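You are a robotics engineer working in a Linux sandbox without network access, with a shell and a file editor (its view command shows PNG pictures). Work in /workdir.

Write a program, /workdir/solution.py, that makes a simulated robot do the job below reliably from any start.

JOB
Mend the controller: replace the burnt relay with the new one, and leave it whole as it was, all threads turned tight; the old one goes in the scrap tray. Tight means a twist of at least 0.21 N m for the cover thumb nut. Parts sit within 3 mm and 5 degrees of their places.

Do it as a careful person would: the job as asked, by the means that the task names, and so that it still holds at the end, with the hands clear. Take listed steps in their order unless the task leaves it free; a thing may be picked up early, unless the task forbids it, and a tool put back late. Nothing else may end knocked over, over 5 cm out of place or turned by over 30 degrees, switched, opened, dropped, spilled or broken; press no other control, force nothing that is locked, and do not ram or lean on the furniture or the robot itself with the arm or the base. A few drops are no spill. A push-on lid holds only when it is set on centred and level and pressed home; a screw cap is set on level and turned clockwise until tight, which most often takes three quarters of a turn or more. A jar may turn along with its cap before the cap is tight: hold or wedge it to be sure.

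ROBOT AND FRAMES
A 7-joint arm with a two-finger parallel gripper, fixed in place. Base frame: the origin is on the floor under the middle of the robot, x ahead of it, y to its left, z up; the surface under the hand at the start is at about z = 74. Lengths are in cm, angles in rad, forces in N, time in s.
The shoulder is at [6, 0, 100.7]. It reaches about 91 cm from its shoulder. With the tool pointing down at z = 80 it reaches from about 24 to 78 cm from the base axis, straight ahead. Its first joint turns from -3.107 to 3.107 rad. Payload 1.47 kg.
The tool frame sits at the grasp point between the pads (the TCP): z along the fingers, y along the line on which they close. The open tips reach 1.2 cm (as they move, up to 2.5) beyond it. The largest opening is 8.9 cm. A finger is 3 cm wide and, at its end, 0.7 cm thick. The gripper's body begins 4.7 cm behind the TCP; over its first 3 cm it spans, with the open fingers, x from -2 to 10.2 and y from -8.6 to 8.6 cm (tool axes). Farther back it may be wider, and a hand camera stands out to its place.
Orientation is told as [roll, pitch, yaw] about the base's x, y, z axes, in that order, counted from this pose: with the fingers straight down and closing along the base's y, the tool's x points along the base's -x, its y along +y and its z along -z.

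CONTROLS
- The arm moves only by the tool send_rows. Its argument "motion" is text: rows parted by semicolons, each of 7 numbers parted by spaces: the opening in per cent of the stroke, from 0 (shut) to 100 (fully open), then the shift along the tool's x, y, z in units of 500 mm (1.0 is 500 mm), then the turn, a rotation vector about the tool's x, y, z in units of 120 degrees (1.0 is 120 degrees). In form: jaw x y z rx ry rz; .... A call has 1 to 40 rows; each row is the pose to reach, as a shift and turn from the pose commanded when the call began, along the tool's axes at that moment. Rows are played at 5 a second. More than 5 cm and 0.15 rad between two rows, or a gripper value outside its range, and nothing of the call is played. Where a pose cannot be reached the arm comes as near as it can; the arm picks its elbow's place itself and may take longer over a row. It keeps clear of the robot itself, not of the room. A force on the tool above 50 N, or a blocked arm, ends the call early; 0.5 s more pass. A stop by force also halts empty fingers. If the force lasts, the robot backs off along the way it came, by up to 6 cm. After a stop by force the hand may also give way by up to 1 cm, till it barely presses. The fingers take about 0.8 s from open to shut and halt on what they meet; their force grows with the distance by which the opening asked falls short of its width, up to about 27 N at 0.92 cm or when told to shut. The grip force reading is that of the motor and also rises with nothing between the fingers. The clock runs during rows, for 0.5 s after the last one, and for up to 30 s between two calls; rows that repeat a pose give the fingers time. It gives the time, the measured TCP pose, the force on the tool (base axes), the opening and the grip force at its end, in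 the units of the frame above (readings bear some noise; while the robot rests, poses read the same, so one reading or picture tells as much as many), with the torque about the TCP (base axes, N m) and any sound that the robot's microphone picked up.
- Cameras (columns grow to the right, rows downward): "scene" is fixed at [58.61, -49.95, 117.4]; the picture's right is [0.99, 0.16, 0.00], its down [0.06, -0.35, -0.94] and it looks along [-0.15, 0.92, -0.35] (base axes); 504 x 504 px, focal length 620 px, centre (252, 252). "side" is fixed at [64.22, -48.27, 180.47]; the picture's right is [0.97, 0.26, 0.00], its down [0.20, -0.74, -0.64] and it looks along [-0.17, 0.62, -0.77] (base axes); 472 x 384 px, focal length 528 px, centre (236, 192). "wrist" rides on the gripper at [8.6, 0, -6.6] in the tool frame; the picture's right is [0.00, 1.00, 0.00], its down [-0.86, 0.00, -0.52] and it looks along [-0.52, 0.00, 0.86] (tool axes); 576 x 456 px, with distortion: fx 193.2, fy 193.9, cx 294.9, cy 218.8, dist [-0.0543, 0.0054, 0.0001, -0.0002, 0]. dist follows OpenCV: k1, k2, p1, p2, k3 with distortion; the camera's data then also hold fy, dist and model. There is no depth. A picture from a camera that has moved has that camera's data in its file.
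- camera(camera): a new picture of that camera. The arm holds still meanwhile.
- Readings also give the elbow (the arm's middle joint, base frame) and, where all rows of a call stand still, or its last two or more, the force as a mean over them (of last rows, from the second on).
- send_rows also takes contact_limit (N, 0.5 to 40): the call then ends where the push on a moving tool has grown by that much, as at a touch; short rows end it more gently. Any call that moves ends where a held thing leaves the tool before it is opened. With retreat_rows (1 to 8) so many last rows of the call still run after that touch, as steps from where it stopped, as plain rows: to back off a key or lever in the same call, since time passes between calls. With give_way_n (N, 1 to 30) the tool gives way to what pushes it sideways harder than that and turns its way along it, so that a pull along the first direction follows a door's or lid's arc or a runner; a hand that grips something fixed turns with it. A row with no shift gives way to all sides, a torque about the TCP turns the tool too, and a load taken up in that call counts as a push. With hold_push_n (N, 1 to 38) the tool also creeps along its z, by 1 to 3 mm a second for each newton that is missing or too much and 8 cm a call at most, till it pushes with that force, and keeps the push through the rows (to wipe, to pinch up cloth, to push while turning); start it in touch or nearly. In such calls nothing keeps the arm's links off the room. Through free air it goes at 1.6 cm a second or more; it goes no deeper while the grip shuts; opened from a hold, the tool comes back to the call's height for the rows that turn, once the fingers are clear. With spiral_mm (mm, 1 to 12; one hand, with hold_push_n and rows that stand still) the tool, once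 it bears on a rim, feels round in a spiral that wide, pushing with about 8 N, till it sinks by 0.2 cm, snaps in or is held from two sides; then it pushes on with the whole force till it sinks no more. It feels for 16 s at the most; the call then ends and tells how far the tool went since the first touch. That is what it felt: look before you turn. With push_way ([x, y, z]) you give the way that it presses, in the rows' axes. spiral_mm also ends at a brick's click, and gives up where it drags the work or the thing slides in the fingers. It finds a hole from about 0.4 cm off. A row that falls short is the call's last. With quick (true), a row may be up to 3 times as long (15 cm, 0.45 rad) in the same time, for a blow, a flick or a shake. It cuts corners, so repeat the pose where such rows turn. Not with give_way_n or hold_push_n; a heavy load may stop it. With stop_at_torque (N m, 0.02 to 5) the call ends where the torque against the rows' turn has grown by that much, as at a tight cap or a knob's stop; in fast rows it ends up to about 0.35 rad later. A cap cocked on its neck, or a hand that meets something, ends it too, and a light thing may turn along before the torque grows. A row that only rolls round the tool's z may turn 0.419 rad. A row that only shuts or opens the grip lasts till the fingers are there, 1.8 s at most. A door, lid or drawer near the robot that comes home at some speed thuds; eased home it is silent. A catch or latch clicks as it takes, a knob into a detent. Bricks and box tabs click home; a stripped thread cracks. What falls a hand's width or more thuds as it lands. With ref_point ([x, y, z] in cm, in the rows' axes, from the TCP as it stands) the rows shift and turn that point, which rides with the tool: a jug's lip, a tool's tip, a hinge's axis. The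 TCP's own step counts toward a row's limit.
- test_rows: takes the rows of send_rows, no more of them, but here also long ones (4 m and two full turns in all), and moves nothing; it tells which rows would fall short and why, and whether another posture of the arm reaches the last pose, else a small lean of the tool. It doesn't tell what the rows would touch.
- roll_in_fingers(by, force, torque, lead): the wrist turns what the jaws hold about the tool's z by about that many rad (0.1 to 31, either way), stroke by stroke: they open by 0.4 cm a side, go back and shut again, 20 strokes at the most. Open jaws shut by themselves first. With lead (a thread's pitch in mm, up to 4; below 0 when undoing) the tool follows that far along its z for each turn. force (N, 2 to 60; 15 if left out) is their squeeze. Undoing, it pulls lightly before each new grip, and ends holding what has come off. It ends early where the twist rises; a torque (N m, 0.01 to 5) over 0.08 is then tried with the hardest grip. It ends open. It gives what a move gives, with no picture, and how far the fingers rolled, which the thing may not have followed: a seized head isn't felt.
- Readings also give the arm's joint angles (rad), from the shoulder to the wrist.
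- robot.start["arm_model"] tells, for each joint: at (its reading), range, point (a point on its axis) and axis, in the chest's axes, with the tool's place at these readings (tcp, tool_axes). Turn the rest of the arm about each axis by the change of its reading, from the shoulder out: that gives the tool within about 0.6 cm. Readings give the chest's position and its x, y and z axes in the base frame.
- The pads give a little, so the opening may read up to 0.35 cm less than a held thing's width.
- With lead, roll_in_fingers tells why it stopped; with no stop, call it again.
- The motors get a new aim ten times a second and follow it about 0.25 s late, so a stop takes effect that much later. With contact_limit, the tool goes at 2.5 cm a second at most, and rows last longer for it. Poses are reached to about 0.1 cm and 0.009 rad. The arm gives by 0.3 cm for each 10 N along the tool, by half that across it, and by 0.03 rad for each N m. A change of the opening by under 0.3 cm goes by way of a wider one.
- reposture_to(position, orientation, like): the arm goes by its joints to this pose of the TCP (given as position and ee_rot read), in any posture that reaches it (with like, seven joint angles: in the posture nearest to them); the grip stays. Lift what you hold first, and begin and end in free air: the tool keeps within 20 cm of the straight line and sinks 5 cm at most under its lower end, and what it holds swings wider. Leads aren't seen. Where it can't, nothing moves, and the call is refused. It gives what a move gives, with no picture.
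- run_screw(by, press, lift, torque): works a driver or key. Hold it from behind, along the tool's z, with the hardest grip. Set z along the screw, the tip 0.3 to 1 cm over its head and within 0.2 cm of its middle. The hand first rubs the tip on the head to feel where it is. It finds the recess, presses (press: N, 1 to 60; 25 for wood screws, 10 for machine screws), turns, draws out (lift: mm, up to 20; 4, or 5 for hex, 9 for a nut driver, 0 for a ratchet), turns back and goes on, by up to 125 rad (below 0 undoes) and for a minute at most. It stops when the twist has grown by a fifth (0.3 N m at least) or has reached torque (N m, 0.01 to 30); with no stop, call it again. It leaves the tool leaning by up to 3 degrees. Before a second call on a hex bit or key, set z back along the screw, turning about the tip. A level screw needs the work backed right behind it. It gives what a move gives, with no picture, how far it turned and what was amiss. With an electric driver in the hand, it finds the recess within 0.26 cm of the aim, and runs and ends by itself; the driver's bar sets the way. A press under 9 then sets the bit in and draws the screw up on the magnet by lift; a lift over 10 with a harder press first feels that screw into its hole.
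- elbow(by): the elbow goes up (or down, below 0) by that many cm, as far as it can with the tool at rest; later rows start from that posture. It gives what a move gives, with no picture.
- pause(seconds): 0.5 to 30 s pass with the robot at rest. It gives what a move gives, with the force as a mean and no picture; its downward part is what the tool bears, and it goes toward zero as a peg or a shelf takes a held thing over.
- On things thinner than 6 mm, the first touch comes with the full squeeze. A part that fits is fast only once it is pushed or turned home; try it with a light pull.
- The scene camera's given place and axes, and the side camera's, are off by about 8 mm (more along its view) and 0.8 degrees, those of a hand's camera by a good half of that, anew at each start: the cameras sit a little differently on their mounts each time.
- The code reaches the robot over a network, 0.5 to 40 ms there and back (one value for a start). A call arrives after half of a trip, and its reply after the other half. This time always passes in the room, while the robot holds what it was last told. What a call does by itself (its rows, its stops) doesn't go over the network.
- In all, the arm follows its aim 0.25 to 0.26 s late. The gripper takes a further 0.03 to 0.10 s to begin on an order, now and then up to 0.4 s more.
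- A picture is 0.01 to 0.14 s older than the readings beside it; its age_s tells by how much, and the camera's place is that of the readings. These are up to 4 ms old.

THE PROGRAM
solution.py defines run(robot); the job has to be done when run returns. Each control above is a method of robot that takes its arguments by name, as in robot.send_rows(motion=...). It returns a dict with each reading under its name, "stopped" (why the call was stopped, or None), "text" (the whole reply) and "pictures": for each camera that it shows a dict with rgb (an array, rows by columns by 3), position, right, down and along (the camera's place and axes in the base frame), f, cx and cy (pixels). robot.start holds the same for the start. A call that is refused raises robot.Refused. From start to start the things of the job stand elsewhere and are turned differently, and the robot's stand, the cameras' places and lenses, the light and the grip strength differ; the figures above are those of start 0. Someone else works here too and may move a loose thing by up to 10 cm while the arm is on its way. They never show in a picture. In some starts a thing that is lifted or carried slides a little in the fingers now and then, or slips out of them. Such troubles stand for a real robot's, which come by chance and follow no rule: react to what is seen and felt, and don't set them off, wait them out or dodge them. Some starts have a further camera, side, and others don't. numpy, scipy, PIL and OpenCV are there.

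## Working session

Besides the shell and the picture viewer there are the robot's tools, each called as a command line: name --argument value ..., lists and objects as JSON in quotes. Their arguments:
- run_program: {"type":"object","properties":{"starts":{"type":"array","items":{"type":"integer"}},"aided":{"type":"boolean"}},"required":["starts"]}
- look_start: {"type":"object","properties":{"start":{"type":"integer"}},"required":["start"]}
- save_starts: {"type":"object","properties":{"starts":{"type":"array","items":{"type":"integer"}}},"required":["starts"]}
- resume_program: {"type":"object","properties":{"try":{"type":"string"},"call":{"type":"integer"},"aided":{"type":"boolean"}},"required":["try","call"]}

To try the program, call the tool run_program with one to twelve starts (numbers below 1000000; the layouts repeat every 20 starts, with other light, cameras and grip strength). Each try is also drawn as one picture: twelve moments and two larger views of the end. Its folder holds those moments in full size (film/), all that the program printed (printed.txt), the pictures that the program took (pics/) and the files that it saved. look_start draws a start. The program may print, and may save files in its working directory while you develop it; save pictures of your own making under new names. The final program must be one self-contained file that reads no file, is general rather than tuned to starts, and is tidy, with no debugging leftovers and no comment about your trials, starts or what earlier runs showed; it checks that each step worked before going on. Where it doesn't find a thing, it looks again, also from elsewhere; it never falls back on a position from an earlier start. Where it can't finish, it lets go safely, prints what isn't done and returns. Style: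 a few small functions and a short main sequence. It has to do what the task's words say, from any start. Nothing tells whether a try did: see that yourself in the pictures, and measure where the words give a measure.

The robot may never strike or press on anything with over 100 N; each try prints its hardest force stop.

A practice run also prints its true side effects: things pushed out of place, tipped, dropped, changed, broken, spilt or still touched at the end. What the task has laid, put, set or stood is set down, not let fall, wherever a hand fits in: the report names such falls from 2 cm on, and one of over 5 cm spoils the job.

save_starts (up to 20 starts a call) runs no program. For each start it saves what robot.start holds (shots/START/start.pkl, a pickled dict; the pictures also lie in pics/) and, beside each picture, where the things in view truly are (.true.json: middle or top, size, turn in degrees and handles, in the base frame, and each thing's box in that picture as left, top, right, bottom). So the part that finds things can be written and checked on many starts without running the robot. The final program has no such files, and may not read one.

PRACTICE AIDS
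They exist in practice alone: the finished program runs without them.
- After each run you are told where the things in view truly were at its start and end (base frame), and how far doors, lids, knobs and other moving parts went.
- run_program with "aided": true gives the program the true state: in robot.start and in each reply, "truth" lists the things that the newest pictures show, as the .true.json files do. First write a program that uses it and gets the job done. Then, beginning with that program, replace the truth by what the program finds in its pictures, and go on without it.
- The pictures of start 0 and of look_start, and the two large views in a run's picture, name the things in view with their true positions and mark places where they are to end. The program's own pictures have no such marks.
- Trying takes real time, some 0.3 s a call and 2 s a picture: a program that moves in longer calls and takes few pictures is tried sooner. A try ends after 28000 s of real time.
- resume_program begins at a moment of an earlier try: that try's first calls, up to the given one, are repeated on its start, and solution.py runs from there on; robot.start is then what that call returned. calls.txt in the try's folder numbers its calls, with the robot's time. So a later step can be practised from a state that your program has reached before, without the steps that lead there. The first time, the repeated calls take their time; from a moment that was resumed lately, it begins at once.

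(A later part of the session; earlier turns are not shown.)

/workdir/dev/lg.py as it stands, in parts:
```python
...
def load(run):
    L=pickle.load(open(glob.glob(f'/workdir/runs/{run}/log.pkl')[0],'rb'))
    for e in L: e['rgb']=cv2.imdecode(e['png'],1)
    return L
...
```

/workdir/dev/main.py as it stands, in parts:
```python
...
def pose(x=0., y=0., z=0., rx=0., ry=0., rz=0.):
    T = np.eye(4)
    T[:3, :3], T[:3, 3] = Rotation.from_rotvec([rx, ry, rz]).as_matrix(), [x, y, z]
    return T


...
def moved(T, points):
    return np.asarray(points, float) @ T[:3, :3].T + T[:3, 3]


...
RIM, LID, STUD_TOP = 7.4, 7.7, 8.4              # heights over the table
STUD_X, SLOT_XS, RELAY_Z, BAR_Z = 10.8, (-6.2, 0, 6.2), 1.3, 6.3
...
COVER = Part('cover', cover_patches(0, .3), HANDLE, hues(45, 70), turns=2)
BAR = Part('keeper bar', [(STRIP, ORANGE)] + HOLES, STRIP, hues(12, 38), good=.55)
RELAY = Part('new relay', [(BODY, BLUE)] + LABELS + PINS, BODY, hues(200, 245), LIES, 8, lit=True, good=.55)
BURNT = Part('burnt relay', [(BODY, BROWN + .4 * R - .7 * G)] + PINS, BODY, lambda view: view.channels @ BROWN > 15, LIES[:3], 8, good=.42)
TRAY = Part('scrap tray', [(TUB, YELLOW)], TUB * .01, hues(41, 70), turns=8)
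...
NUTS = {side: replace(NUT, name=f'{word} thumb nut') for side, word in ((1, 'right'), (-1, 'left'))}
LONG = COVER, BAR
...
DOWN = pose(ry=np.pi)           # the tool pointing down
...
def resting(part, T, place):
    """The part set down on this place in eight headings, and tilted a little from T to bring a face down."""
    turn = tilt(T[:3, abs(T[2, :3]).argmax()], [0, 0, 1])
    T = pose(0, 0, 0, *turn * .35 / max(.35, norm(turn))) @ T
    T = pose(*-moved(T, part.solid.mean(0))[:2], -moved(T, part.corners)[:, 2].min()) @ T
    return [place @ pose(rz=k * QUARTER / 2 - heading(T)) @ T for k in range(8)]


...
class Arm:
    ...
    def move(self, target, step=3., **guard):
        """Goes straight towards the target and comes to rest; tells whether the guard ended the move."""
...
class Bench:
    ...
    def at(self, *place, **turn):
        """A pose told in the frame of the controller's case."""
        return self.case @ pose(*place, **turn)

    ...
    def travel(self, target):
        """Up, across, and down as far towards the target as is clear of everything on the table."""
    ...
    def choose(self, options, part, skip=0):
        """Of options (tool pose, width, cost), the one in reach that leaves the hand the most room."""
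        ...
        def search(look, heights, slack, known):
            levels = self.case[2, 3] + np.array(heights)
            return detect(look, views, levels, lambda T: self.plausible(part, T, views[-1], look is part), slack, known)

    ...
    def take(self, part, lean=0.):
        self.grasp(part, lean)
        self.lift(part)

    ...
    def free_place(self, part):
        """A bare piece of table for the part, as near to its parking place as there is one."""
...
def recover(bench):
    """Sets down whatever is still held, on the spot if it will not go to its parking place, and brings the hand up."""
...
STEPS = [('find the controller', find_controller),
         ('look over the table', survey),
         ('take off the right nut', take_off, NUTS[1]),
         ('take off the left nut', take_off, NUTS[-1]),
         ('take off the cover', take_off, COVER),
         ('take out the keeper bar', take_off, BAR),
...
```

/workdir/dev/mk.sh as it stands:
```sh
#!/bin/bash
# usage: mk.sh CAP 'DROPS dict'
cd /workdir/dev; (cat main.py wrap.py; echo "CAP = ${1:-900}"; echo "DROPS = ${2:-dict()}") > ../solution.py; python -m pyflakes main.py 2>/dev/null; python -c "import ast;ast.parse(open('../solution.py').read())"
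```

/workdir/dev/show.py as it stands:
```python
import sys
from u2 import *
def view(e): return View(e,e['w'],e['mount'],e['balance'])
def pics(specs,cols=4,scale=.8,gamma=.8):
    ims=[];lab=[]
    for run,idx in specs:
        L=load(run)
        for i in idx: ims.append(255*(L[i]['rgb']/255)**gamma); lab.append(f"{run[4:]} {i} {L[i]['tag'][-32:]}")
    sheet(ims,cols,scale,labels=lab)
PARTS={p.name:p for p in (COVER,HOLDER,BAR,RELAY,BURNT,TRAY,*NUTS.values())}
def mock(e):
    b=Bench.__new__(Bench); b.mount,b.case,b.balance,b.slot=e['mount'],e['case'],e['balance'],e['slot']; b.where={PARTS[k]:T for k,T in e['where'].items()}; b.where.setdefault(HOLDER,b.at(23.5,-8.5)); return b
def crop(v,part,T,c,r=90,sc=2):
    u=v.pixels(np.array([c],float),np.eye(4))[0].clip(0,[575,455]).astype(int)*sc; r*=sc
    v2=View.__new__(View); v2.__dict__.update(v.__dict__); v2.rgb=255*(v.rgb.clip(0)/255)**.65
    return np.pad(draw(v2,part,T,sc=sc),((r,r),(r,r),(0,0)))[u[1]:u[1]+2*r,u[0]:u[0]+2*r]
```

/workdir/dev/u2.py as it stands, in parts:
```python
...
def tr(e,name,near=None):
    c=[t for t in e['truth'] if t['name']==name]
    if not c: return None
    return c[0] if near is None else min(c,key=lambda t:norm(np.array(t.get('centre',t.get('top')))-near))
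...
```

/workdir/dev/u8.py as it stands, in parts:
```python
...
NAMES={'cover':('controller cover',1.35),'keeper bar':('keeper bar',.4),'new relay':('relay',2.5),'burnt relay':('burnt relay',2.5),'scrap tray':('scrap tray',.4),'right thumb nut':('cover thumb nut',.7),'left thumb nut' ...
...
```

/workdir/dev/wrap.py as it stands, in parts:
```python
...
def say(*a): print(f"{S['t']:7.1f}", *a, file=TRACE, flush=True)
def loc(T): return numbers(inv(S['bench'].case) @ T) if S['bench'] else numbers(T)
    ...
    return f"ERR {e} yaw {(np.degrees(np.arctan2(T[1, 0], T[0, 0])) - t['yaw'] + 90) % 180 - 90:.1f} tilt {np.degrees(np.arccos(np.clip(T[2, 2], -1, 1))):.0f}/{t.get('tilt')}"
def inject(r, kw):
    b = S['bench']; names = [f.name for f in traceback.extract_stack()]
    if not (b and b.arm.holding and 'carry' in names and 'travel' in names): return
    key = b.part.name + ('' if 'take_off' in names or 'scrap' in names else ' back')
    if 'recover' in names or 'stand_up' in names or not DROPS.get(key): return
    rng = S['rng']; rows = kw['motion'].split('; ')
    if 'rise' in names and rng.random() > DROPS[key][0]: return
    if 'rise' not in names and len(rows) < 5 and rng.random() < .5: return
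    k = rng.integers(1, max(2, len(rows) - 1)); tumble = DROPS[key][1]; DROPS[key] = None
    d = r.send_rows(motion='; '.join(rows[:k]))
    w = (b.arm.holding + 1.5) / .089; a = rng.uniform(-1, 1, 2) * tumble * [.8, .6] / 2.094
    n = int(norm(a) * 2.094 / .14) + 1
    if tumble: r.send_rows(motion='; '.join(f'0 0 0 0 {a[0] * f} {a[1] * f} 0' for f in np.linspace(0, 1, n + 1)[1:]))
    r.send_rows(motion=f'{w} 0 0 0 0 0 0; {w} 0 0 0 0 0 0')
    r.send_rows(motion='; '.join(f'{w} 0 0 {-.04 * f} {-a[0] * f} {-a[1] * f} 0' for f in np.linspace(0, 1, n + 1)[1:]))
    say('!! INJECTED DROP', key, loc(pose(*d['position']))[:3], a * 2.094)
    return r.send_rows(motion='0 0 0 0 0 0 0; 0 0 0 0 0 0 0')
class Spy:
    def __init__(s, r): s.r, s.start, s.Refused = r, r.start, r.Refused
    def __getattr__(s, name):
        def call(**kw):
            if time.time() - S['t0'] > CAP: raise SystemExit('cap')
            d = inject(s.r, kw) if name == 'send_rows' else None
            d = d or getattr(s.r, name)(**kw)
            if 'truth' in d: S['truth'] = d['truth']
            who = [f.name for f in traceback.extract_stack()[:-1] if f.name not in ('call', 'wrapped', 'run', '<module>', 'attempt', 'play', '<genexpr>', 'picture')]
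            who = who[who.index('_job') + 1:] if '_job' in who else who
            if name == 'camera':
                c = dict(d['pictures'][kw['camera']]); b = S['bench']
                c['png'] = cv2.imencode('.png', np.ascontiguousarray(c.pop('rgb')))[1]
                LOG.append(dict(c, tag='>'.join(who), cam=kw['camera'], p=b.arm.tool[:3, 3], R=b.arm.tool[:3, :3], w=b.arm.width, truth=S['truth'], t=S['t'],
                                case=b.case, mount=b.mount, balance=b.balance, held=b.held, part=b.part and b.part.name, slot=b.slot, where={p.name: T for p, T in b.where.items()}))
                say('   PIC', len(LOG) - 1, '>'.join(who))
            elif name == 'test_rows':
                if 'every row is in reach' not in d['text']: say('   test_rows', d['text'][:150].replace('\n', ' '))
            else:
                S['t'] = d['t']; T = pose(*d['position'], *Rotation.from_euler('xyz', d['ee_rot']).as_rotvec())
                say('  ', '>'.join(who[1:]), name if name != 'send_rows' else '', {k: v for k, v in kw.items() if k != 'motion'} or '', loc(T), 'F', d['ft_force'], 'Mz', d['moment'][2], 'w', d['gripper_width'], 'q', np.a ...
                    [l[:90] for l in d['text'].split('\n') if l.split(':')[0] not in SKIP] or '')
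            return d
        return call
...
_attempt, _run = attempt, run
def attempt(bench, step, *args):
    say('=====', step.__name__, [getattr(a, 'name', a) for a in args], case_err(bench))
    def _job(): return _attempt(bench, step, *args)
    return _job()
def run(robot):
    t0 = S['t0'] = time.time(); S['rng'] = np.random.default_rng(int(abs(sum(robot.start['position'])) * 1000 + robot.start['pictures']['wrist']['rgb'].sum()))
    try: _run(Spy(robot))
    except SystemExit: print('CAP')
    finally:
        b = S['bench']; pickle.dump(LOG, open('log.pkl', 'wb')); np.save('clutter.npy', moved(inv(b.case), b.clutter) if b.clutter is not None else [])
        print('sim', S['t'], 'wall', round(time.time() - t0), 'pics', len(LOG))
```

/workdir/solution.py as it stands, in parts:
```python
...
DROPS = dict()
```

```bash
cd /workdir/dev; python - <<'E'
s=open('wrap.py').read()
a=s.index('def inject(r, kw):'); b=s.index('class Spy:')
s=s[:a]+'''def inject(r, kw):
    b = S['bench']
    if S.get('drop') is None or not b.arm.holding: return
    rows = kw['motion'].split('; '); p = np.array([[0, 0, 0]] + [[float(x) * 50 for x in row.split()[1:4]] for row in rows])
    gone = norm(np.diff(p, axis=0), axis=1).cumsum()
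    if gone[-1] <= S['drop']:
        S['drop'] -= gone[-1]; return
    k = int(np.argmax(gone > S['drop'])); S['drop'] = None; w = (b.arm.holding + 1.2) / .089
    say('!! INJECTED DROP', b.part.name, loc(b.arm.tool @ pose(*p[k + 1]))[:3])
    r.send_rows(**dict(kw, motion='; '.join(rows[:k] + [f'{w} ' + row.split(' ', 1)[1] for row in rows[k:]])))
    r.send_rows(motion=f'{w} 0 0 -.04 0 0 0; {w} 0 0 -.08 0 0 0')
    return r.send_rows(motion='0 0 0 0 0 0 0; 0 0 0 0 0 0 0')
def redrop(bench, part):
    arm, rng = bench.arm, S['rng']
    if part is BURNT and bench.slot is None:
        bench.slot = 0; bench.where[BURNT] = bench.at(0, 0, RELAY_Z); bench.fitted.add(BURNT)
    bench.take(part)
    say('!! TAKEN', part.name)
    home = {COVER: bench.at(z=RIM), BAR: bench.at(z=BAR_Z), NUTS[1]: bench.at(STUD_X, 0, LID), NUTS[-1]: bench.at(-STUD_X, 0, LID)}.get(part, bench.at(z=RELAY_Z + 2.5 * (bench.held[2, 2] > -.9)))
    away = bench.where[TRAY] if part is BURNT else bench.free_place(part)
    def hover(place):
        if part in LONG and abs(bench.held[2, 2]) > .9: ts = [place @ pose(z=.8, rx=np.pi) if bench.held[2, 2] > 0 else place]
        else: ts = resting(part, DOWN @ bench.held, place)
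        return bench.choose([(T @ inv(bench.held), arm.width, 0) for T in ts], part)[0]
    ends = [home, away] if rng.random() < .65 else [away, home]
    goal = hover(ends[0]); bench.travel(goal); arm.move(pose(z=2.8) @ goal, .6, contact_limit=4)
    S['drop'] = rng.uniform(0, 24) + (ends[0] is away) * (15 if part in LONG else 8)
    try:
        for k in range(1, 9): bench.travel(hover(ends[k % 2]))
    except Retry as e:
        S['drop'] = None
        if 'slipped' not in str(e): raise
        recover(bench)
'''+s[b:]
s=s.replace('''    return _job()
''','''    ok = _job()
    say('=====', 'OK' if ok else 'FAILED')
    if not ok: print('FAILED', step.__name__, [getattr(a, 'name', a) for a in args], round(S['t']))
    return ok or step is redrop
''')
s=s.replace('''    try: _run(Spy(robot))''','''    for part, at in ((RELAY, 7), (BURNT, 6), (BAR, 6), (COVER, 5), (NUTS[1], 3)):
        if DROPS.get(part.name):
            STEPS[at:at] = [('drop', redrop, part)] * DROPS[part.name] + [('again', take_off, part)] * (part not in (RELAY, BURNT))
    try: _run(Spy(robot))''')
s=s.replace("'call', 'wrapped', 'run', '<module>', 'attempt', 'play', '<genexpr>', 'picture')","'call', 'wrapped', 'run', '<module>', 'attempt', 'play', '<genexpr>', 'picture', 'tried', '<lambda>')")
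open('wrap.py','w').write(s)
E
sed -i 's/python -m pyflakes main.py 2>\/dev\/null; //' mk.sh; ./mk.sh 3600 "{'burnt relay':4,'new relay':4}"; export OMP_NUM_THREADS=1; python -c "import main"; python u8.py - 2 015_start5
```

```text
cover 1 err 0.15 score [0.94 0.94] out [0.85 0.85] t 0.5
keeper bar 1 err 0.07 score [0.77 0.77] out [0.76 0.76] t 0.4
new relay 2 err 0.15 score [0.78 0.83] out [0.67 0.74] t 2.4
scrap tray 2 err 0.11 score [0.83 0.86] out [0.64 0.65] t 0.6
right thumb nut 1 err 0.21 score [0.65 0.65] out [0.71 0.71] t 0.5
left thumb nut 1 err 0.15 score [0.64 0.64] out [0.83 0.83] t 0.3
```

run_program --starts '[0,2,3,4,5,7,9,11,13,14,15,17]' --aided true

```text
start 0: the program ran to its end; ended at 1009 s after 525 calls; force stops 0; side effects: kc burnt was dropped, not set down; picture: runs/016_start0/film.png
truly, at the start (base frame, cm): controller cover middle [44.3, 38.9, 82.7], turned -45.0 degrees; relay middle [68.5, 7.8, 76.5], turned 57.0 degrees; cover thumb nut middle [36.6, 46.5, 82.4], turned -45.0 degrees; cover thumb nut middle [51.9, 31.3, 82.4], turned -45.0 degrees; scrap tray top [66.2, 25.5, 74.4], turned -45.0 degrees; kiln controller middle [44.3, 38.9, 78.2], turned -45.0 degrees
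truly, at the end (base frame, cm): keeper bar middle [12.0, 52.0, 74.4], turned -45.0 degrees; controller cover middle [23.1, 60.1, 75.3], turned -45.0 degrees; relay middle [39.9, 43.3, 77.8], turned -45.0 degrees; relay middle [69.5, 7.2, 75.7], turned -89.0 degrees; relay middle [48.6, 34.5, 77.8], turned -45.0 degrees; cover thumb nut middle [26.6, 36.7, 74.7], turned -48.0 degrees; cover thumb nut middle [32.4, 31.3, 74.7], turned 30.0 degrees; scrap tray top [67.1, 26.4, 74.4], turned -45.0 degrees; spares holder middle [54.9, 16.3, 75.1], turned -45.0 degrees; scrap tray middle [67.1, 26.4, 75.5], turned -45.0 degrees; kiln controller middle [44.3, 38.9, 78.2], turned -45.0 degrees; leaflet middle [56.8, 59.6, 87.3], turned -41.0 degrees
Trouble: the burnt relay has moved
Trouble: the burnt relay has moved
Trouble: the burnt relay has moved
Trouble: the burnt relay has moved
Trouble: the burnt relay has moved
Trouble: the burnt relay has moved
FAILED scrap [] 1009
Not done: put the burnt relay in the scrap tray; drop; drop; drop; drop; plug in the new relay; put the keeper bar back; put the cover back; screw on the right nut; screw on the left nut
sim 1008.7 wall 2051 pics 105

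start 2: the program ran to its end; ended at 1085 s after 802 calls; force stops 0; side effects: kc burnt was dropped, not set down; picture: runs/016_start2/film.png
truly, at the start (base frame, cm): controller cover middle [37.2, 38.9, 82.7], turned -45.0 degrees; relay middle [36.6, 18.9, 76.5], turned 129.0 degrees; cover thumb nut middle [29.6, 46.5, 82.4], turned -45.0 degrees; cover thumb nut middle [44.8, 31.3, 82.4], turned -45.0 degrees; scrap tray top [59.1, 25.5, 74.4], turned -45.0 degrees; kiln controller middle [37.2, 38.9, 78.2], turned -45.0 degrees; spares holder middle [47.8, 16.3, 75.1], turned -45.0 degrees
truly, at the end (base frame, cm): keeper bar middle [4.9, 51.9, 74.4], turned -45.0 degrees; controller cover middle [15.9, 60.0, 75.3], turned -45.0 degrees; relay middle [32.8, 43.3, 77.8], turned -45.0 degrees; relay middle [36.5, 19.6, 76.5], turned 131.0 degrees; relay middle [41.6, 34.5, 77.8], turned -45.0 degrees; cover thumb nut middle [19.5, 36.8, 74.7], turned -119.0 degrees; cover thumb nut middle [25.2, 31.1, 74.7], turned 49.0 degrees; burnt relay middle [39.3, 15.2, 75.4], turned 173.0 degrees; scrap tray top [59.1, 25.5, 74.4], turned -45.0 degrees; spares holder middle [47.8, 16.3, 75.1], turned -45.0 degrees; kiln controller middle [37.2, 38.9, 78.2], turned -45.0 degrees; scrap tray middle [59.1, 25.5, 75.5], turned -45.0 degrees
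Trouble: something is in the way of the burnt relay
Trouble: something is in the way of the burnt relay
Trouble: something is in the way of the burnt relay
Trouble: something is in the way of the burnt relay
Trouble: something is in the way of the burnt relay
Trouble: something is in the way of the burnt relay
FAILED redrop ['burnt relay'] 560
Trouble: something is in the way of the burnt relay
Trouble: something is in the way of the burnt relay
Trouble: something is in the way of the burnt relay
Trouble: something is in the way of the burnt relay
Trouble: something is in the way of the burnt relay
Trouble: something is in the way of the burnt relay
FAILED redrop ['burnt relay'] 724
Trouble: something is in the way of the burnt relay
Trouble: something is in the way of the burnt relay
Trouble: something is in the way of the burnt relay
Trouble: something is in the way of the burnt relay
Trouble: something is in the way of the burnt relay
Trouble: something is in the way of the burnt relay
FAILED redrop ['burnt relay'] 878
Trouble: something is in the way of the burnt relay
Trouble: something is in the way of the burnt relay
Trouble: something is in the way of the burnt relay
Trouble: something is in the way of the burnt relay
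Trouble: something is in the way of the burnt relay
Trouble: something is in the way of the burnt relay
FAILED scrap [] 1085
Not done: put the burnt relay in the scrap tray; drop; drop; drop; drop; plug in the new relay; put the keeper bar back; put the cover back; screw on the right nut; screw on the left nut
sim 1085.4 wall 1550 pics 144

start 3: the program ran to its end; ended at 1913 s after 960 calls; force stops 0; side effects: kc relay1 on the floor; picture: runs/016_start3/film.png
truly, at the start (base frame, cm): controller cover middle [37.2, 38.9, 82.7], turned -45.0 degrees; relay middle [46.8, 8.6, 76.5], turned 54.0 degrees; cover thumb nut middle [29.6, 46.5, 82.4], turned -45.0 degrees; cover thumb nut middle [44.8, 31.3, 82.4], turned -45.0 degrees; scrap tray top [59.1, 25.5, 74.4], turned -45.0 degrees; kiln controller middle [37.2, 38.9, 78.2], turned -45.0 degrees; spares holder middle [47.8, 16.3, 75.1], turned -45.0 degrees; leaflet middle [48.9, 59.1, 87.3], turned -53.0 degrees; scrap tray middle [59.1, 25.5, 75.5], turned -45.0 degrees
truly, at the end (base frame, cm): keeper bar middle [4.9, 52.1, 74.4], turned -45.0 degrees; controller cover middle [15.9, 60.1, 75.3], turned -45.0 degrees; relay middle [32.8, 43.3, 77.8], turned -45.0 degrees; relay middle [-31.4, 24.6, 1.7], turned -98.0 degrees; relay middle [41.6, 34.5, 77.8], turned -45.0 degrees; cover thumb nut middle [19.4, 36.7, 74.7], turned -28.0 degrees; cover thumb nut middle [25.0, 31.0, 74.7], turned 52.0 degrees; burnt relay middle [59.4, 25.4, 75.8], turned -97.0 degrees; scrap tray top [59.5, 25.8, 74.4], turned -46.0 degrees; kiln controller middle [37.2, 38.9, 78.2], turned -45.0 degrees; leaflet middle [48.9, 59.1, 87.3], turned -53.0 degrees; spares holder middle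 [47.7, 16.1, 75.1], turned -44.0 degrees; scrap tray middle [59.5, 25.8, 75.5], turned -46.0 degrees
Trouble: it slipped out of the fingers
Trouble: something is in the way of the burnt relay
Trouble: something is in the way of the new relay
Trouble: the new relay is not to be seen
Trouble: the new relay is not to be seen
Trouble: the new relay is not to be seen
Trouble: the new relay is not to be seen
Trouble: the new relay is not to be seen
CAP
sim 1909.8 wall 3605 pics 294

start 4: the program ran to its end; ended at 1930 s after 764 calls; force stops 0; side effects: none; picture: runs/016_start4/film.png
truly, at the start (base frame, cm): controller cover middle [40.7, 42.4, 82.7], turned -45.0 degrees; relay middle [41.7, 19.7, 76.5], turned 162.0 degrees; cover thumb nut middle [33.1, 50.1, 82.4], turned -45.0 degrees; cover thumb nut middle [48.4, 34.8, 82.4], turned -45.0 degrees; scrap tray top [62.6, 29.0, 74.4], turned -45.0 degrees; spares holder middle [51.3, 19.8, 75.1], turned -45.0 degrees
truly, at the end (base frame, cm): keeper bar middle [8.5, 55.6, 74.4], turned -45.0 degrees; controller cover middle [19.5, 63.7, 75.3], turned -45.0 degrees; relay middle [36.3, 46.8, 77.8], turned -45.0 degrees; relay middle [41.7, 19.7, 76.5], turned 162.0 degrees; relay middle [45.1, 38.0, 77.8], turned -45.0 degrees; cover thumb nut middle [23.0, 40.3, 74.7], turned -158.0 degrees; cover thumb nut middle [28.8, 34.7, 74.7], turned 1.0 degrees; burnt relay middle [34.0, 41.4, 77.9], turned 62.0 degrees; scrap tray top [62.8, 29.1, 74.4], turned -45.0 degrees; kiln controller middle [40.7, 42.4, 78.2], turned -45.0 degrees; spares holder middle [51.3, 19.8, 75.1], turned -45.0 degrees; scrap tray middle [62.8, 29.1, 75.5], turned -45.0 degrees; leaflet middle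 [66.2, 58.1, 87.3], turned -47.0 degrees
Trouble: something is in the way of the burnt relay
Trouble: something is in the way of the burnt relay
Trouble: something is in the way of the burnt relay
Trouble: something is in the way of the burnt relay
Trouble: something is in the way of the burnt relay
Trouble: something is in the way of the burnt relay
Trouble: something is in the way of the burnt relay
FAILED redrop ['burnt relay'] 1180
Trouble: something is in the way of the burnt relay
Trouble: something is in the way of the burnt relay
Trouble: something is in the way of the burnt relay
Trouble: something is in the way of the burnt relay
Trouble: something is in the way of the burnt relay
Trouble: something is in the way of the burnt relay
FAILED redrop ['burnt relay'] 1570
Trouble: something is in the way of the burnt relay
Trouble: something is in the way of the burnt relay
Trouble: something is in the way of the burnt relay
Trouble: something is in the way of the burnt relay
Trouble: something is in the way of the burnt relay
CAP
sim 1930.4 wall 3603 pics 160

start 5: the program ran to its end; ended at 976 s after 703 calls; force stops 0; side effects: kc burnt was dropped, not set down; picture: runs/016_start5/film.png
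truly, at the start (base frame, cm): controller cover middle [37.2, 38.9, 82.7], turned -45.0 degrees; relay middle [56.3, 8.5, 76.5], turned -8.0 degrees; cover thumb nut middle [29.6, 46.5, 82.4], turned -45.0 degrees; cover thumb nut middle [44.8, 31.3, 82.4], turned -45.0 degrees; scrap tray top [59.1, 25.5, 74.4], turned -45.0 degrees; kiln controller middle [37.2, 38.9, 78.2], turned -45.0 degrees; spares holder middle [47.8, 16.3, 75.1], turned -45.0 degrees; scrap tray middle [59.1, 25.5, 75.5], turned -45.0 degrees; leaflet middle [60.0, 48.3, 87.3], turned -46.0 degrees
truly, at the end (base frame, cm): keeper bar middle [5.0, 52.0, 74.4], turned -45.0 degrees; controller cover middle [15.8, 60.1, 75.3], turned -45.0 degrees; relay middle [32.8, 43.3, 77.8], turned -45.0 degrees; relay middle [56.3, 8.5, 76.5], turned -8.0 degrees; relay middle [41.6, 34.5, 77.8], turned -45.0 degrees; cover thumb nut middle [19.5, 36.7, 74.7], turned -168.0 degrees; cover thumb nut middle [23.0, 31.4, 74.7], turned 65.0 degrees; burnt relay middle [24.5, 35.9, 75.7], turned -176.0 degrees; scrap tray top [59.1, 25.5, 74.4], turned -45.0 degrees; kiln controller middle [37.2, 38.9, 78.2], turned -45.0 degrees; spares holder middle [47.8, 16.3, 75.1], turned -45.0 degrees; leaflet middle [60.0, 48.3, 87.3], turned -46.0 degrees; scrap tray middle [59.1, 25.5, 75.5], turned -45.0 degrees
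Trouble: something is in the way of the burnt relay
Trouble: something is in the way of the burnt relay
Trouble: something is in the way of the burnt relay
Trouble: something is in the way of the burnt relay
Trouble: something is in the way of the burnt relay
Trouble: something is in the way of the burnt relay
FAILED redrop ['burnt relay'] 540
Trouble: something is in the way of the burnt relay
Trouble: something is in the way of the burnt relay
Trouble: something is in the way of the burnt relay
Trouble: something is in the way of the burnt relay
Trouble: something is in the way of the burnt relay
Trouble: something is in the way of the burnt relay
FAILED redrop ['burnt relay'] 659
Trouble: something is in the way of the burnt relay
Trouble: something is in the way of the burnt relay
Trouble: something is in the way of the burnt relay
Trouble: something is in the way of the burnt relay
Trouble: something is in the way of the burnt relay
Trouble: something is in the way of the burnt relay
FAILED redrop ['burnt relay'] 792
Trouble: something is in the way of the burnt relay
Trouble: something is in the way of the burnt relay
Trouble: something is in the way of the burnt relay
Trouble: something is in the way of the burnt relay
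Trouble: something is in the way of the burnt relay
Trouble: something is in the way of the burnt relay
FAILED scrap [] 976
Not done: put the burnt relay in the scrap tray; drop; drop; drop; drop; plug in the new relay; put the keeper bar back; put the cover back; screw on the right nut; screw on the left nut
sim 975.5 wall 1445 pics 114

start 7: the program ran to its end; ended at 1755 s after 609 calls; force stops 0; side effects: none; picture: runs/016_start7/film.png
truly, at the start (base frame, cm): controller cover middle [40.7, 35.4, 82.7], turned -45.0 degrees; relay middle [36.2, 20.2, 76.5], turned 132.0 degrees; cover thumb nut middle [33.1, 43.0, 82.4], turned -45.0 degrees; cover thumb nut middle [48.4, 27.7, 82.4], turned -45.0 degrees; scrap tray top [62.6, 21.9, 74.4], turned -45.0 degrees; kiln controller middle [40.7, 35.4, 78.2], turned -45.0 degrees; leaflet middle [48.3, 61.3, 87.3], turned -40.0 degrees
truly, at the end (base frame, cm): keeper bar middle [8.5, 48.5, 74.4], turned -45.0 degrees; controller cover middle [19.5, 56.7, 75.3], turned -45.0 degrees; relay middle [36.3, 39.7, 77.8], turned -45.0 degrees; relay middle [41.1, 15.1, 75.7], turned -54.0 degrees; relay middle [45.1, 31.0, 77.8], turned -45.0 degrees; cover thumb nut middle [22.9, 33.3, 74.7], turned -36.0 degrees; cover thumb nut middle [28.6, 27.7, 74.7], turned 39.0 degrees; burnt relay middle [35.8, 18.8, 75.4], turned 92.0 degrees; scrap tray top [62.6, 21.9, 74.4], turned -45.0 degrees; kiln controller middle [40.7, 35.4, 78.2], turned -45.0 degrees; leaflet middle [48.3, 61.3, 87.3], turned -40.0 degrees
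Trouble: the burnt relay has moved
Trouble: the burnt relay has moved
Trouble: the burnt relay has moved
Trouble: the burnt relay has moved
Trouble: the burnt relay is not to be seen
CAP
sim 1755.0 wall 3604 pics 185

start 9: the program ran to its end; ended at 1827 s after 759 calls; force stops 0; side effects: kc burnt on the floor; kc burnt was dropped, not set down; picture: runs/016_start9/film.png
truly, at the start (base frame, cm): controller cover middle [37.2, 31.8, 82.7], turned -45.0 degrees; relay middle [32.3, 15.4, 76.5], turned 47.0 degrees; cover thumb nut middle [29.6, 39.5, 82.4], turned -45.0 degrees; cover thumb nut middle [44.8, 24.2, 82.4], turned -45.0 degrees; scrap tray top [59.1, 18.4, 74.4], turned -45.0 degrees; spares holder middle [47.8, 9.2, 75.1], turned -45.0 degrees; scrap tray middle [59.1, 18.4, 75.5], turned -45.0 degrees; kiln controller middle [37.2, 31.8, 78.2], turned -45.0 degrees
truly, at the end (base frame, cm): keeper bar middle [4.9, 44.9, 74.4], turned -45.0 degrees; controller cover middle [16.0, 53.0, 75.3], turned -45.0 degrees; relay middle [32.8, 36.2, 77.8], turned -45.0 degrees; relay middle [32.3, 15.4, 76.5], turned 47.0 degrees; relay middle [41.6, 27.4, 77.8], turned -45.0 degrees; cover thumb nut middle [19.5, 29.8, 74.7], turned 6.0 degrees; cover thumb nut middle [25.2, 24.1, 74.7], turned 46.0 degrees; scrap tray top [59.1, 18.4, 74.4], turned -45.0 degrees; kiln controller middle [37.2, 31.8, 78.2], turned -45.0 degrees; spares holder middle [48.4, 9.1, 75.1], turned -38.0 degrees; scrap tray middle [59.1, 18.4, 75.5], turned -45.0 degrees; leaflet middle [53.0, 48.8, 87.3], turned -44.0 degrees
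Trouble: the burnt relay has moved
Trouble: the burnt relay has moved
Trouble: the burnt relay has moved
Trouble: the burnt relay has moved
Trouble: the burnt relay has moved
Trouble: the burnt relay has moved
FAILED redrop ['burnt relay'] 948
Trouble: the burnt relay has moved
Trouble: the burnt relay has moved
Trouble: the burnt relay has moved
Trouble: the burnt relay has moved
Trouble: the burnt relay has moved
Trouble: the burnt relay has moved
FAILED redrop ['burnt relay'] 1498
Trouble: the burnt relay has moved
Trouble: the burnt relay has moved
Trouble: the burnt relay has moved
CAP
sim 1826.9 wall 3601 pics 195

start 11: the program ran to its end; ended at 1269 s after 653 calls; force stops 0; side effects: none; picture: runs/016_start11/film.png
truly, at the start (base frame, cm): controller cover middle [43.8, 1.2, 82.7], turned -90.0 degrees; relay middle [30.1, -30.6, 76.5], turned 180.0 degrees; cover thumb nut middle [43.8, 12.0, 82.4], turned -90.0 degrees; cover thumb nut middle [43.8, -9.6, 82.4], turned -90.0 degrees; scrap tray top [46.7, -21.9, 74.4], turned -110.0 degrees; leaflet middle [68.6, 8.9, 87.3], turned -98.0 degrees; kiln controller middle [43.8, 1.2, 78.2], turned -90.0 degrees
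truly, at the end (base frame, cm): keeper bar middle [30.3, 33.2, 74.4], turned -90.0 degrees; controller cover middle [43.8, 31.2, 75.3], turned -90.0 degrees; relay middle [43.8, 7.5, 77.8], turned -90.0 degrees; relay middle [30.1, -30.6, 76.5], turned 180.0 degrees; relay middle [43.8, -5.0, 77.8], turned -90.0 degrees; cover thumb nut middle [29.9, 12.2, 74.7], turned -11.0 degrees; cover thumb nut middle [29.8, 4.2, 74.7], turned 63.0 degrees; burnt relay middle [31.9, 1.2, 75.4], turned 64.0 degrees; scrap tray top [46.7, -21.9, 74.4], turned -110.0 degrees; kiln controller middle [43.8, 1.2, 78.2], turned -90.0 degrees; spares holder middle [35.3, -22.3, 75.1], turned -90.0 degrees; scrap tray middle [46.7, -21.9, 75.5], turned -110.0 degrees; leaflet middle [68.6, 8.9, 87.3], turned -98.0 degrees
Trouble: something is in the way of the burnt relay
Trouble: something is in the way of the burnt relay
Trouble: something is in the way of the burnt relay
Trouble: something is in the way of the burnt relay
Trouble: something is in the way of the burnt relay
Trouble: something is in the way of the burnt relay
FAILED redrop ['burnt relay'] 725
Trouble: something is in the way of the burnt relay
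Trouble: something is in the way of the burnt relay
Trouble: something is in the way of the burnt relay
Trouble: something is in the way of the burnt relay
Trouble: something is in the way of the burnt relay
Trouble: something is in the way of the burnt relay
Trouble: something is in the way of the burnt relay
FAILED redrop ['burnt relay'] 1071
Trouble: something is in the way of the burnt relay
Trouble: something is in the way of the burnt relay
Trouble: something is in the way of the burnt relay
Trouble: something is in the way of the burnt relay
Trouble: something is in the way of the burnt relay
Trouble: something is in the way of the burnt relay
FAILED scrap [] 1269
Not done: put the burnt relay in the scrap tray; drop; drop; drop; drop; plug in the new relay; put the keeper bar back; put the cover back; screw on the right nut; screw on the left nut
sim 1269.1 wall 2243 pics 110

start 13: the program ran to its end; ended at 854 s after 489 calls; force stops 0; side effects: none; picture: runs/016_start13/film.png
truly, at the start (base frame, cm): controller cover middle [44.3, 31.8, 82.7], turned -45.0 degrees; relay middle [42.7, 13.0, 76.5], turned -113.0 degrees; cover thumb nut middle [36.6, 39.5, 82.4], turned -45.0 degrees; cover thumb nut middle [51.9, 24.2, 82.4], turned -45.0 degrees; scrap tray top [62.6, 18.7, 74.4], turned -107.0 degrees; spares holder middle [54.9, 9.2, 75.1], turned -45.0 degrees; kiln controller middle [44.3, 31.8, 78.2], turned -45.0 degrees; scrap tray middle [62.6, 18.7, 75.5], turned -107.0 degrees
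truly, at the end (base frame, cm): keeper bar middle [12.0, 44.8, 74.4], turned -44.0 degrees; controller cover middle [23.1, 52.9, 75.3], turned -45.0 degrees; relay middle [39.9, 36.2, 77.8], turned -45.0 degrees; relay middle [40.6, 19.0, 76.5], turned -113.0 degrees; relay middle [48.6, 27.4, 77.8], turned -45.0 degrees; cover thumb nut middle [26.5, 29.6, 74.7], turned -37.0 degrees; cover thumb nut middle [32.4, 24.0, 74.7], turned 62.0 degrees; burnt relay middle [30.7, 19.8, 75.4], turned 24.0 degrees; scrap tray top [62.6, 18.7, 74.4], turned -107.0 degrees; kiln controller middle [44.2, 31.8, 78.2], turned -45.0 degrees; spares holder middle [54.9, 9.2, 75.1], turned -45.0 degrees; scrap tray middle [62.6, 18.7, 75.5], turned -107.0 degrees
Trouble: something is in the way of the burnt relay
Trouble: something is in the way of the burnt relay
Trouble: something is in the way of the burnt relay
Trouble: something is in the way of the burnt relay
Trouble: something is in the way of the burnt relay
Trouble: something is in the way of the burnt relay
FAILED scrap [] 854
Not done: put the burnt relay in the scrap tray; drop; drop; drop; drop; plug in the new relay; put the keeper bar back; put the cover back; screw on the right nut; screw on the left nut
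sim 854.3 wall 1406 pics 78

start 14: the program ran to its end; ended at 1438 s after 824 calls; force stops 0; side effects: none; picture: runs/016_start14/film.png
truly, at the start (base frame, cm): controller cover middle [37.2, 31.8, 82.7], turned -45.0 degrees; relay middle [40.0, 6.8, 76.5], turned -179.0 degrees; cover thumb nut middle [29.6, 39.5, 82.4], turned -45.0 degrees; cover thumb nut middle [44.8, 24.2, 82.4], turned -45.0 degrees; scrap tray top [59.1, 18.4, 74.4], turned -45.0 degrees; kiln controller middle [37.2, 31.8, 78.2], turned -45.0 degrees; leaflet middle [49.3, 53.7, 87.3], turned -57.0 degrees
truly, at the end (base frame, cm): keeper bar middle [5.1, 44.8, 74.4], turned -45.0 degrees; controller cover middle [16.0, 53.0, 75.3], turned -45.0 degrees; relay middle [32.8, 36.2, 77.8], turned -45.0 degrees; relay middle [40.0, 6.8, 76.5], turned -179.0 degrees; relay middle [41.6, 27.4, 77.8], turned -45.0 degrees; cover thumb nut middle [19.4, 29.8, 74.7], turned 8.0 degrees; cover thumb nut middle [25.1, 24.1, 74.7], turned 53.0 degrees; burnt relay middle [47.7, 2.7, 75.7], turned 104.0 degrees; scrap tray top [59.1, 18.4, 74.4], turned -45.0 degrees; spares holder middle [49.0, 9.5, 75.1], turned -44.0 degrees; scrap tray middle [59.1, 18.4, 75.5], turned -45.0 degrees; kiln controller middle [37.2, 31.8, 78.2], turned -45.0 degrees
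Trouble: something is in the way of the burnt relay
Trouble: something is in the way of the burnt relay
Trouble: something is in the way of the burnt relay
Trouble: something is in the way of the burnt relay
Trouble: something is in the way of the burnt relay
Trouble: something is in the way of the burnt relay
FAILED redrop ['burnt relay'] 883
Trouble: something is in the way of the burnt relay
Trouble: something is in the way of the burnt relay
Trouble: something is in the way of the burnt relay
Trouble: something is in the way of the burnt relay
Trouble: something is in the way of the burnt relay
Trouble: something is in the way of the burnt relay
FAILED redrop ['burnt relay'] 1060
Trouble: something is in the way of the burnt relay
Trouble: something is in the way of the burnt relay
Trouble: something is in the way of the burnt relay
Trouble: something is in the way of the burnt relay
Trouble: something is in the way of the burnt relay
Trouble: something is in the way of the burnt relay
FAILED redrop ['burnt relay'] 1242
Trouble: something is in the way of the burnt relay
Trouble: something is in the way of the burnt relay
Trouble: something is in the way of the burnt relay
Trouble: something is in the way of the burnt relay
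Trouble: something is in the way of the burnt relay
Trouble: something is in the way of the burnt relay
FAILED scrap [] 1438
Not done: put the burnt relay in the scrap tray; drop; drop; drop; drop; plug in the new relay; put the keeper bar back; put the cover back; screw on the right nut; screw on the left nut
sim 1438.0 wall 2350 pics 143

start 15: the program ran to its end; ended at 1152 s after 761 calls; force stops 2, the hardest at 50 N; side effects: none; picture: runs/016_start15/film.png
truly, at the start (base frame, cm): controller cover middle [33.7, 42.4, 82.7], turned -45.0 degrees; relay middle [53.4, 13.6, 76.5], turned -44.0 degrees; cover thumb nut middle [26.0, 50.1, 82.4], turned -45.0 degrees; cover thumb nut middle [41.3, 34.8, 82.4], turned -45.0 degrees; scrap tray top [55.6, 29.0, 74.4], turned -45.0 degrees; spares holder middle [44.3, 19.8, 75.1], turned -45.0 degrees
truly, at the end (base frame, cm): keeper bar middle [1.5, 55.5, 74.4], turned -45.0 degrees; controller cover middle [12.4, 63.6, 75.3], turned -45.0 degrees; relay middle [29.3, 46.8, 77.8], turned -45.0 degrees; relay middle [53.4, 13.6, 76.5], turned -44.0 degrees; relay middle [38.0, 38.0, 77.8], turned -45.0 degrees; cover thumb nut middle [16.0, 40.3, 74.7], turned -28.0 degrees; cover thumb nut middle [21.0, 34.9, 74.7], turned 63.0 degrees; burnt relay middle [24.6, 33.1, 75.4], turned -29.0 degrees; scrap tray top [55.6, 29.0, 74.4], turned -45.0 degrees; kiln controller middle [33.6, 42.4, 78.2], turned -45.0 degrees; spares holder middle [44.3, 19.8, 75.1], turned -45.0 degrees; scrap tray middle [55.6, 29.0, 75.5], turned -45.0 degrees; leaflet middle [54.3, 61.3, 87.3], turned -41.0 degrees
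Trouble: something is in the way of the burnt relay
Trouble: something is in the way of the burnt relay
Trouble: something is in the way of the burnt relay
Trouble: something is in the way of the burnt relay
Trouble: something is in the way of the burnt relay
Trouble: something is in the way of the burnt relay
FAILED redrop ['burnt relay'] 571
Trouble: something is in the way of the burnt relay
Trouble: something is in the way of the burnt relay
Trouble: something is in the way of the burnt relay
Trouble: something is in the way of the burnt relay
Trouble: something is in the way of the burnt relay
Trouble: something is in the way of the burnt relay
FAILED redrop ['burnt relay'] 757
Trouble: something is in the way of the burnt relay
Trouble: something is in the way of the burnt relay
Trouble: something is in the way of the burnt relay
Trouble: something is in the way of the burnt relay
Trouble: something is in the way of the burnt relay
Trouble: something is in the way of the burnt relay
FAILED redrop ['burnt relay'] 939
Trouble: something is in the way of the burnt relay
Trouble: something is in the way of the burnt relay
Trouble: something is in the way of the burnt relay
Trouble: something is in the way of the burnt relay
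Trouble: something is in the way of the burnt relay
Trouble: something is in the way of the burnt relay
FAILED scrap [] 1152
Not done: put the burnt relay in the scrap tray; drop; drop; drop; drop; plug in the new relay; put the keeper bar back; put the cover back; screw on the right nut; screw on the left nut
sim 1151.6 wall 1569 pics 130

start 17: the program ran to its end; ended at 1824 s after 678 calls; force stops 0; side effects: kc burnt on the floor; kc burnt was dropped, not set down; picture: runs/016_start17/film.png
truly, at the start (base frame, cm): controller cover middle [33.7, 35.4, 82.7], turned -45.0 degrees; relay middle [41.6, 7.0, 76.5], turned 48.0 degrees; cover thumb nut middle [26.0, 43.0, 82.4], turned -45.0 degrees; cover thumb nut middle [41.3, 27.7, 82.4], turned -45.0 degrees; scrap tray top [55.6, 21.9, 74.4], turned -45.0 degrees; kiln controller middle [33.7, 35.4, 78.2], turned -45.0 degrees; leaflet middle [60.2, 44.8, 87.3], turned -36.0 degrees; scrap tray middle [55.6, 21.9, 75.5], turned -45.0 degrees; spares holder middle [44.3, 12.7, 75.1], turned -45.0 degrees
truly, at the end (base frame, cm): keeper bar middle [1.4, 48.2, 74.4], turned 136.0 degrees; controller cover middle [12.5, 56.6, 75.3], turned -45.0 degrees; relay middle [29.2, 39.7, 77.8], turned -45.0 degrees; relay middle [41.6, 7.0, 76.5], turned 48.0 degrees; relay middle [38.0, 31.0, 77.8], turned -45.0 degrees; cover thumb nut middle [16.1, 33.3, 74.7], turned -43.0 degrees; cover thumb nut middle [20.5, 28.5, 74.7], turned 106.0 degrees; burnt relay middle [12.7, -40.9, 1.4], turned 27.0 degrees; scrap tray top [55.6, 21.9, 74.4], turned -45.0 degrees; spares holder middle [44.3, 12.7, 75.1], turned -45.0 degrees; kiln controller middle [33.7, 35.4, 78.2],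 turned -45.0 degrees; scrap tray middle [55.6, 21.9, 75.5], turned -45.0 degrees; leaflet middle [60.2, 44.8, 87.3], turned -36.0 degrees
Trouble: it slipped out of the fingers
Trouble: it slipped out of the fingers
Trouble: the burnt relay is not to be seen
Trouble: the burnt relay has moved
CAP
sim 1805.2 wall 3601 pics 177
```

```bash
cd /workdir/runs; for s in 13 2 5 15 14 11; do echo "### $s"; grep -B7 -m1 'in the way' 016_start$s/trace.txt | grep -E 'find|contact_limit' | cut -c1-170 | tail -2;  grep -B12 -m1 'in the way' 016_start$s/trace.txt | grep -E '\* spot' | tail -1| cut -c1-170; done; echo; grep -h 'INJECTED\|TAKEN\|FAILED' 016_start*/trace.txt | wc -l
```

```text
### 13
  639.6 * find burnt relay [ -2.18 -20.25   1.37  -0.9    1.37   0.9 ] ERR [-0.03  0.02 -0.03] yaw -2.2 tilt 90/90 cpu 2.6
  649.9    take>grasp>move  {'contact_limit': 4} [ -1.   -17.67   3.75   0.     0.     1.16] F [0.1, -0.5, 1.8] Mz -0.01 w 5.01 q [-0.73 -0.14  0.43 -2.75] ['stopped in r
  639.6 * spot burnt relay [ -2.18 -20.25   1.37  -0.9    1.37   0.9 ] ERR [-0.03  0.02 -0.03] yaw -2.2 tilt 90/90 cpu 1.4
### 2
  417.2 * find burnt relay [ 19.41 -17.44   1.37  -1.56   0.94   1.56] ERR [ 0.01  0.01 -0.03] yaw 80.0 tilt 90/90 cpu 4.7
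  422.9    take>grasp>move  {'contact_limit': 4} [ 18.19 -14.88   7.26   0.     0.     2.06] F [0.3, 0.3, 1.1] Mz 0.07 w 5.01 q [0.36 0.03 0.59 2.27] ['stopped in row 10:
  417.2 * spot burnt relay [ 19.41 -17.44   1.37  -1.56   0.94   1.56] ERR [ 0.01  0.01 -0.03] yaw 80.0 tilt 90/90 cpu 1.6
### 5
  423.4 * find burnt relay [ -4.9  -12.73   1.67   0.77  -1.72  -1.72] ERR [ 0.06 -0.06 -0.03] yaw -0.8 tilt 90/90 cpu 14.6
  429.4    take>grasp>move  {'contact_limit': 4} [ -6.99 -10.85   9.72  -0.    -0.     2.42] F [-1.0, 0.2, 0.4] Mz -0.05 w 4.28 q [ 0.5  -0.    0.68  2.61] ['stopped in r
  423.4 * spot burnt relay [ -4.9  -12.73   1.67   0.77  -1.72  -1.72] ERR [ 0.06 -0.06 -0.03] yaw -0.8 tilt 90/90 cpu 1.8
### 15
  387.6 * find burnt relay [  2.62 -12.24   1.37   2.09   0.27  -2.09] ERR [-0.02  0.05 -0.03] yaw -1.4 tilt 90/90 cpu 4.5
  400.3    take>grasp>move  {'contact_limit': 4} [ -0.18 -12.93   4.51   0.     0.     0.26] F [-1.0, -1.4, 2.6] Mz 0.03 w 4.98 q [ 0.35 -0.05  0.5  -1.5 ] ['stopped in r
  387.6 * spot burnt relay [  2.62 -12.24   1.37   2.09   0.27  -2.09] ERR [-0.02  0.05 -0.03] yaw -1.4 tilt 90/90 cpu 1.5
### 14
  717.4 * find burnt relay [ 26.74 -15.33   1.67   0.51   1.93   1.93] ERR [-0.06  0.03 -0.03] yaw 1.2 tilt 90/90 cpu 204.6
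  726.3    take>grasp>move  {'contact_limit': 4} [ 28.2  -12.92   4.54  -0.    -0.    -2.1 ] F [-0.4, -0.1, 0.3] Mz 0.0 w 4.27 q [-0.23  0.08  0.54 -0.26] ['stopped in ro
  717.4 * spot burnt relay [ 26.74 -15.33   1.67   0.51   1.93   1.93] ERR [-0.06  0.03 -0.03] yaw 1.2 tilt 90/90 cpu 1.4
### 11
  419.7 * find burnt relay [ 0.34  1.33  4.98  1.74  0.28 -1.57] ERR [ 0.28 -0.23  0.4 ] yaw -40.4 tilt 87/90 cpu 33.5
  441.9    take>grasp>move  {'contact_limit': 4} [-2.18 -0.18  8.84  0.18 -0.47 -2.37] F [-0.4, -1.9, 1.6] Mz -0.02 w 4.98 q [ 0.23 -0.26  1.09  1.21] ['stopped in row 9:
  419.7 * spot burnt relay [ 0.34  1.33  4.98  1.74  0.28 -1.57] ERR [ 0.28 -0.23  0.4 ] yaw -40.4 tilt 87/90 cpu 16.5

82
```

```bash
cd /workdir/dev; export OMP_NUM_THREADS=1; cat > drops.py <<'E'
# for each injected drop: where it was let go, where it lay, and whether it was taken again
from show import *
from u8 import NAMES
import re
def drops(run):
    L=load(run); lines=open(f'/workdir/runs/{run}/trace.txt').read().split('\n'); out=[]
    for k,l in enumerate(lines):
        m=re.search(r'([\d.]+) !! INJECTED DROP (.*) \[(.*)\]',l)
        if not m: continue
        t0=float(m[1]); name=m[2]; tries=0; res='?'; t1=1e9
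        for l2 in lines[k+1:]:
            if 'FAILED' in l2: res='FAIL'; t1=float(l2.split()[0]); break
            if '>lift>' in l2 and 'left the' not in l2: res='ok'; t1=float(l2.split()[0]); break
            tries+='!! grasp' in l2
        idx=[i for i,e in enumerate(L) if t0<e['t']<t1]
        ts=[(tr(L[i],NAMES[name][0],moved(L[i]['case'],[0,-9,2])) if name!='new relay' else ([t for t in L[i]['truth'] if t['name']=='relay' and abs(abs(moved(inv(L[i]['case']),t['centre'])[0])-6.2)+abs(moved(inv(L[i]['case']),t['centre'])[1])>.3]+[None])[0],L[i]) for i in idx]
        ts=[x for x in ts if x[0]]
        out.append(dict(run=run,name=name,at=np.array(m[3].split(),float),res=res,tries=tries,idx=idx,dt=t1-t0,truth=ts[0][0] if ts else None,p=moved(inv(ts[0][1]['case']),ts[0][0]['centre']) if ts else None))
    return out
if __name__=='__main__':
    for run in sys.argv[1:]:
        for d in drops(run): print(run[9:],d['name'],d['at'].round().astype(int),'->',None if d['p'] is None else (d['p'].round(1),d['truth']['tilt']),d['res'],d['tries'],round(min(d['dt'],9999)),d['idx'][:1])
E
python drops.py $(ls ../runs | grep ^016_) | sed 's/array//'
```

```text
0 burnt relay [25 -1 15] -> (([33.9, -7. ,  1.7]), 90) ok 0 38 [28]
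0 burnt relay [  6 -12  13] -> (([  5.2, -11.5,   1.7]), 90) ok 0 39 [34]
0 burnt relay [25 -5 13] -> (([24.7, -1. ,  1.7]), 90) ok 0 36 [38]
0 burnt relay [  0 -12  13] -> None FAIL 6 488 [42]
11 burnt relay [ 0 -2 15] -> (([-1.8, -0.1,  4.7]), 90) FAIL 6 343 [28]
11 burnt relay [  4 -12  13] -> (([ -0. , -11.9,   1.4]), 90) FAIL 6 190 [56]
13 burnt relay [ 0  0 11] -> (([-0. ,  0.1,  4.7]), 2) ok 0 57 [29]
13 burnt relay [ 0  0 11] -> (([-0. ,  0.1,  4.7]), 1) ok 0 57 [32]
13 burnt relay [ 0  0 15] -> (([-0.1, -1.4,  4.8]), 90) ok 0 85 [35]
13 burnt relay [ 10 -12  13] -> (([ -1.2, -18. ,   1.5]), 90) FAIL 6 243 [40]
14 burnt relay [25 -8 15] -> (([ 28. , -13.2,   1.7]), 90) FAIL 6 490 [31]
15 burnt relay [  7 -12  15] -> (([  0.2, -12.9,   1.4]), 90) FAIL 6 211 [28]
17 burnt relay [ 0 -2 14] -> (([-0.8,  5.2,  3.2]), 180) ok 0 74 [45]
17 burnt relay [ 0 -3 15] -> (([-2. ,  4.8,  3.6]), 151) ok 0 80 [48]
17 burnt relay [ 0 -7 15] -> (([-0.4, -3.8,  4.3]), 155) ok 0 85 [51]
17 burnt relay [  0 -12  15] -> (([ 39.3, -68.7, -72.6]), 90) ? 2 9999 [55]
2 burnt relay [ 22 -12  14] -> (([ 18.2, -15.2,   1.4]), 90) FAIL 6 171 [28]
3 burnt relay [25  4 15] -> (([24.3,  8. ,  2.7]), 48) ok 0 72 [29]
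3 burnt relay [25 -7 14] -> (([22.1, -3.5,  2.5]), 180) ok 0 143 [35]
3 burnt relay [ 20 -12  15] -> (([ 18.8, -17.9,   1.7]), 90) ok 0 40 [53]
3 burnt relay [ 0 -7 13] -> (([-1.4, -4.2,  3.3]), 90) ok 1 163 [57]
3 new relay [  0 -10  15] -> (([-38.3, -58.7, -72.3]), 90) ? 5 9999 [82]
4 burnt relay [25 -1 15] -> (([21.4, -8.9,  3.6]), 90) ok 1 419 [29]
4 burnt relay [-1 -7 14] -> (([-4.1, -5.5,  3.9]), 90) FAIL 6 358 [74]
5 burnt relay [  3 -12  15] -> (([ -6.8, -11. ,   1.7]), 90) FAIL 6 151 [30]
7 burnt relay [ 0  0 15] -> (([ 0.1, -0. ,  4.7]), 1) ok 0 53 [28]
7 burnt relay [  8 -12  15] -> (([  8.3, -15.2,   1.5]), 90) ? 5 9999 [31]
9 burnt relay [ 22 -12  15] -> None FAIL 6 569 [29]
```

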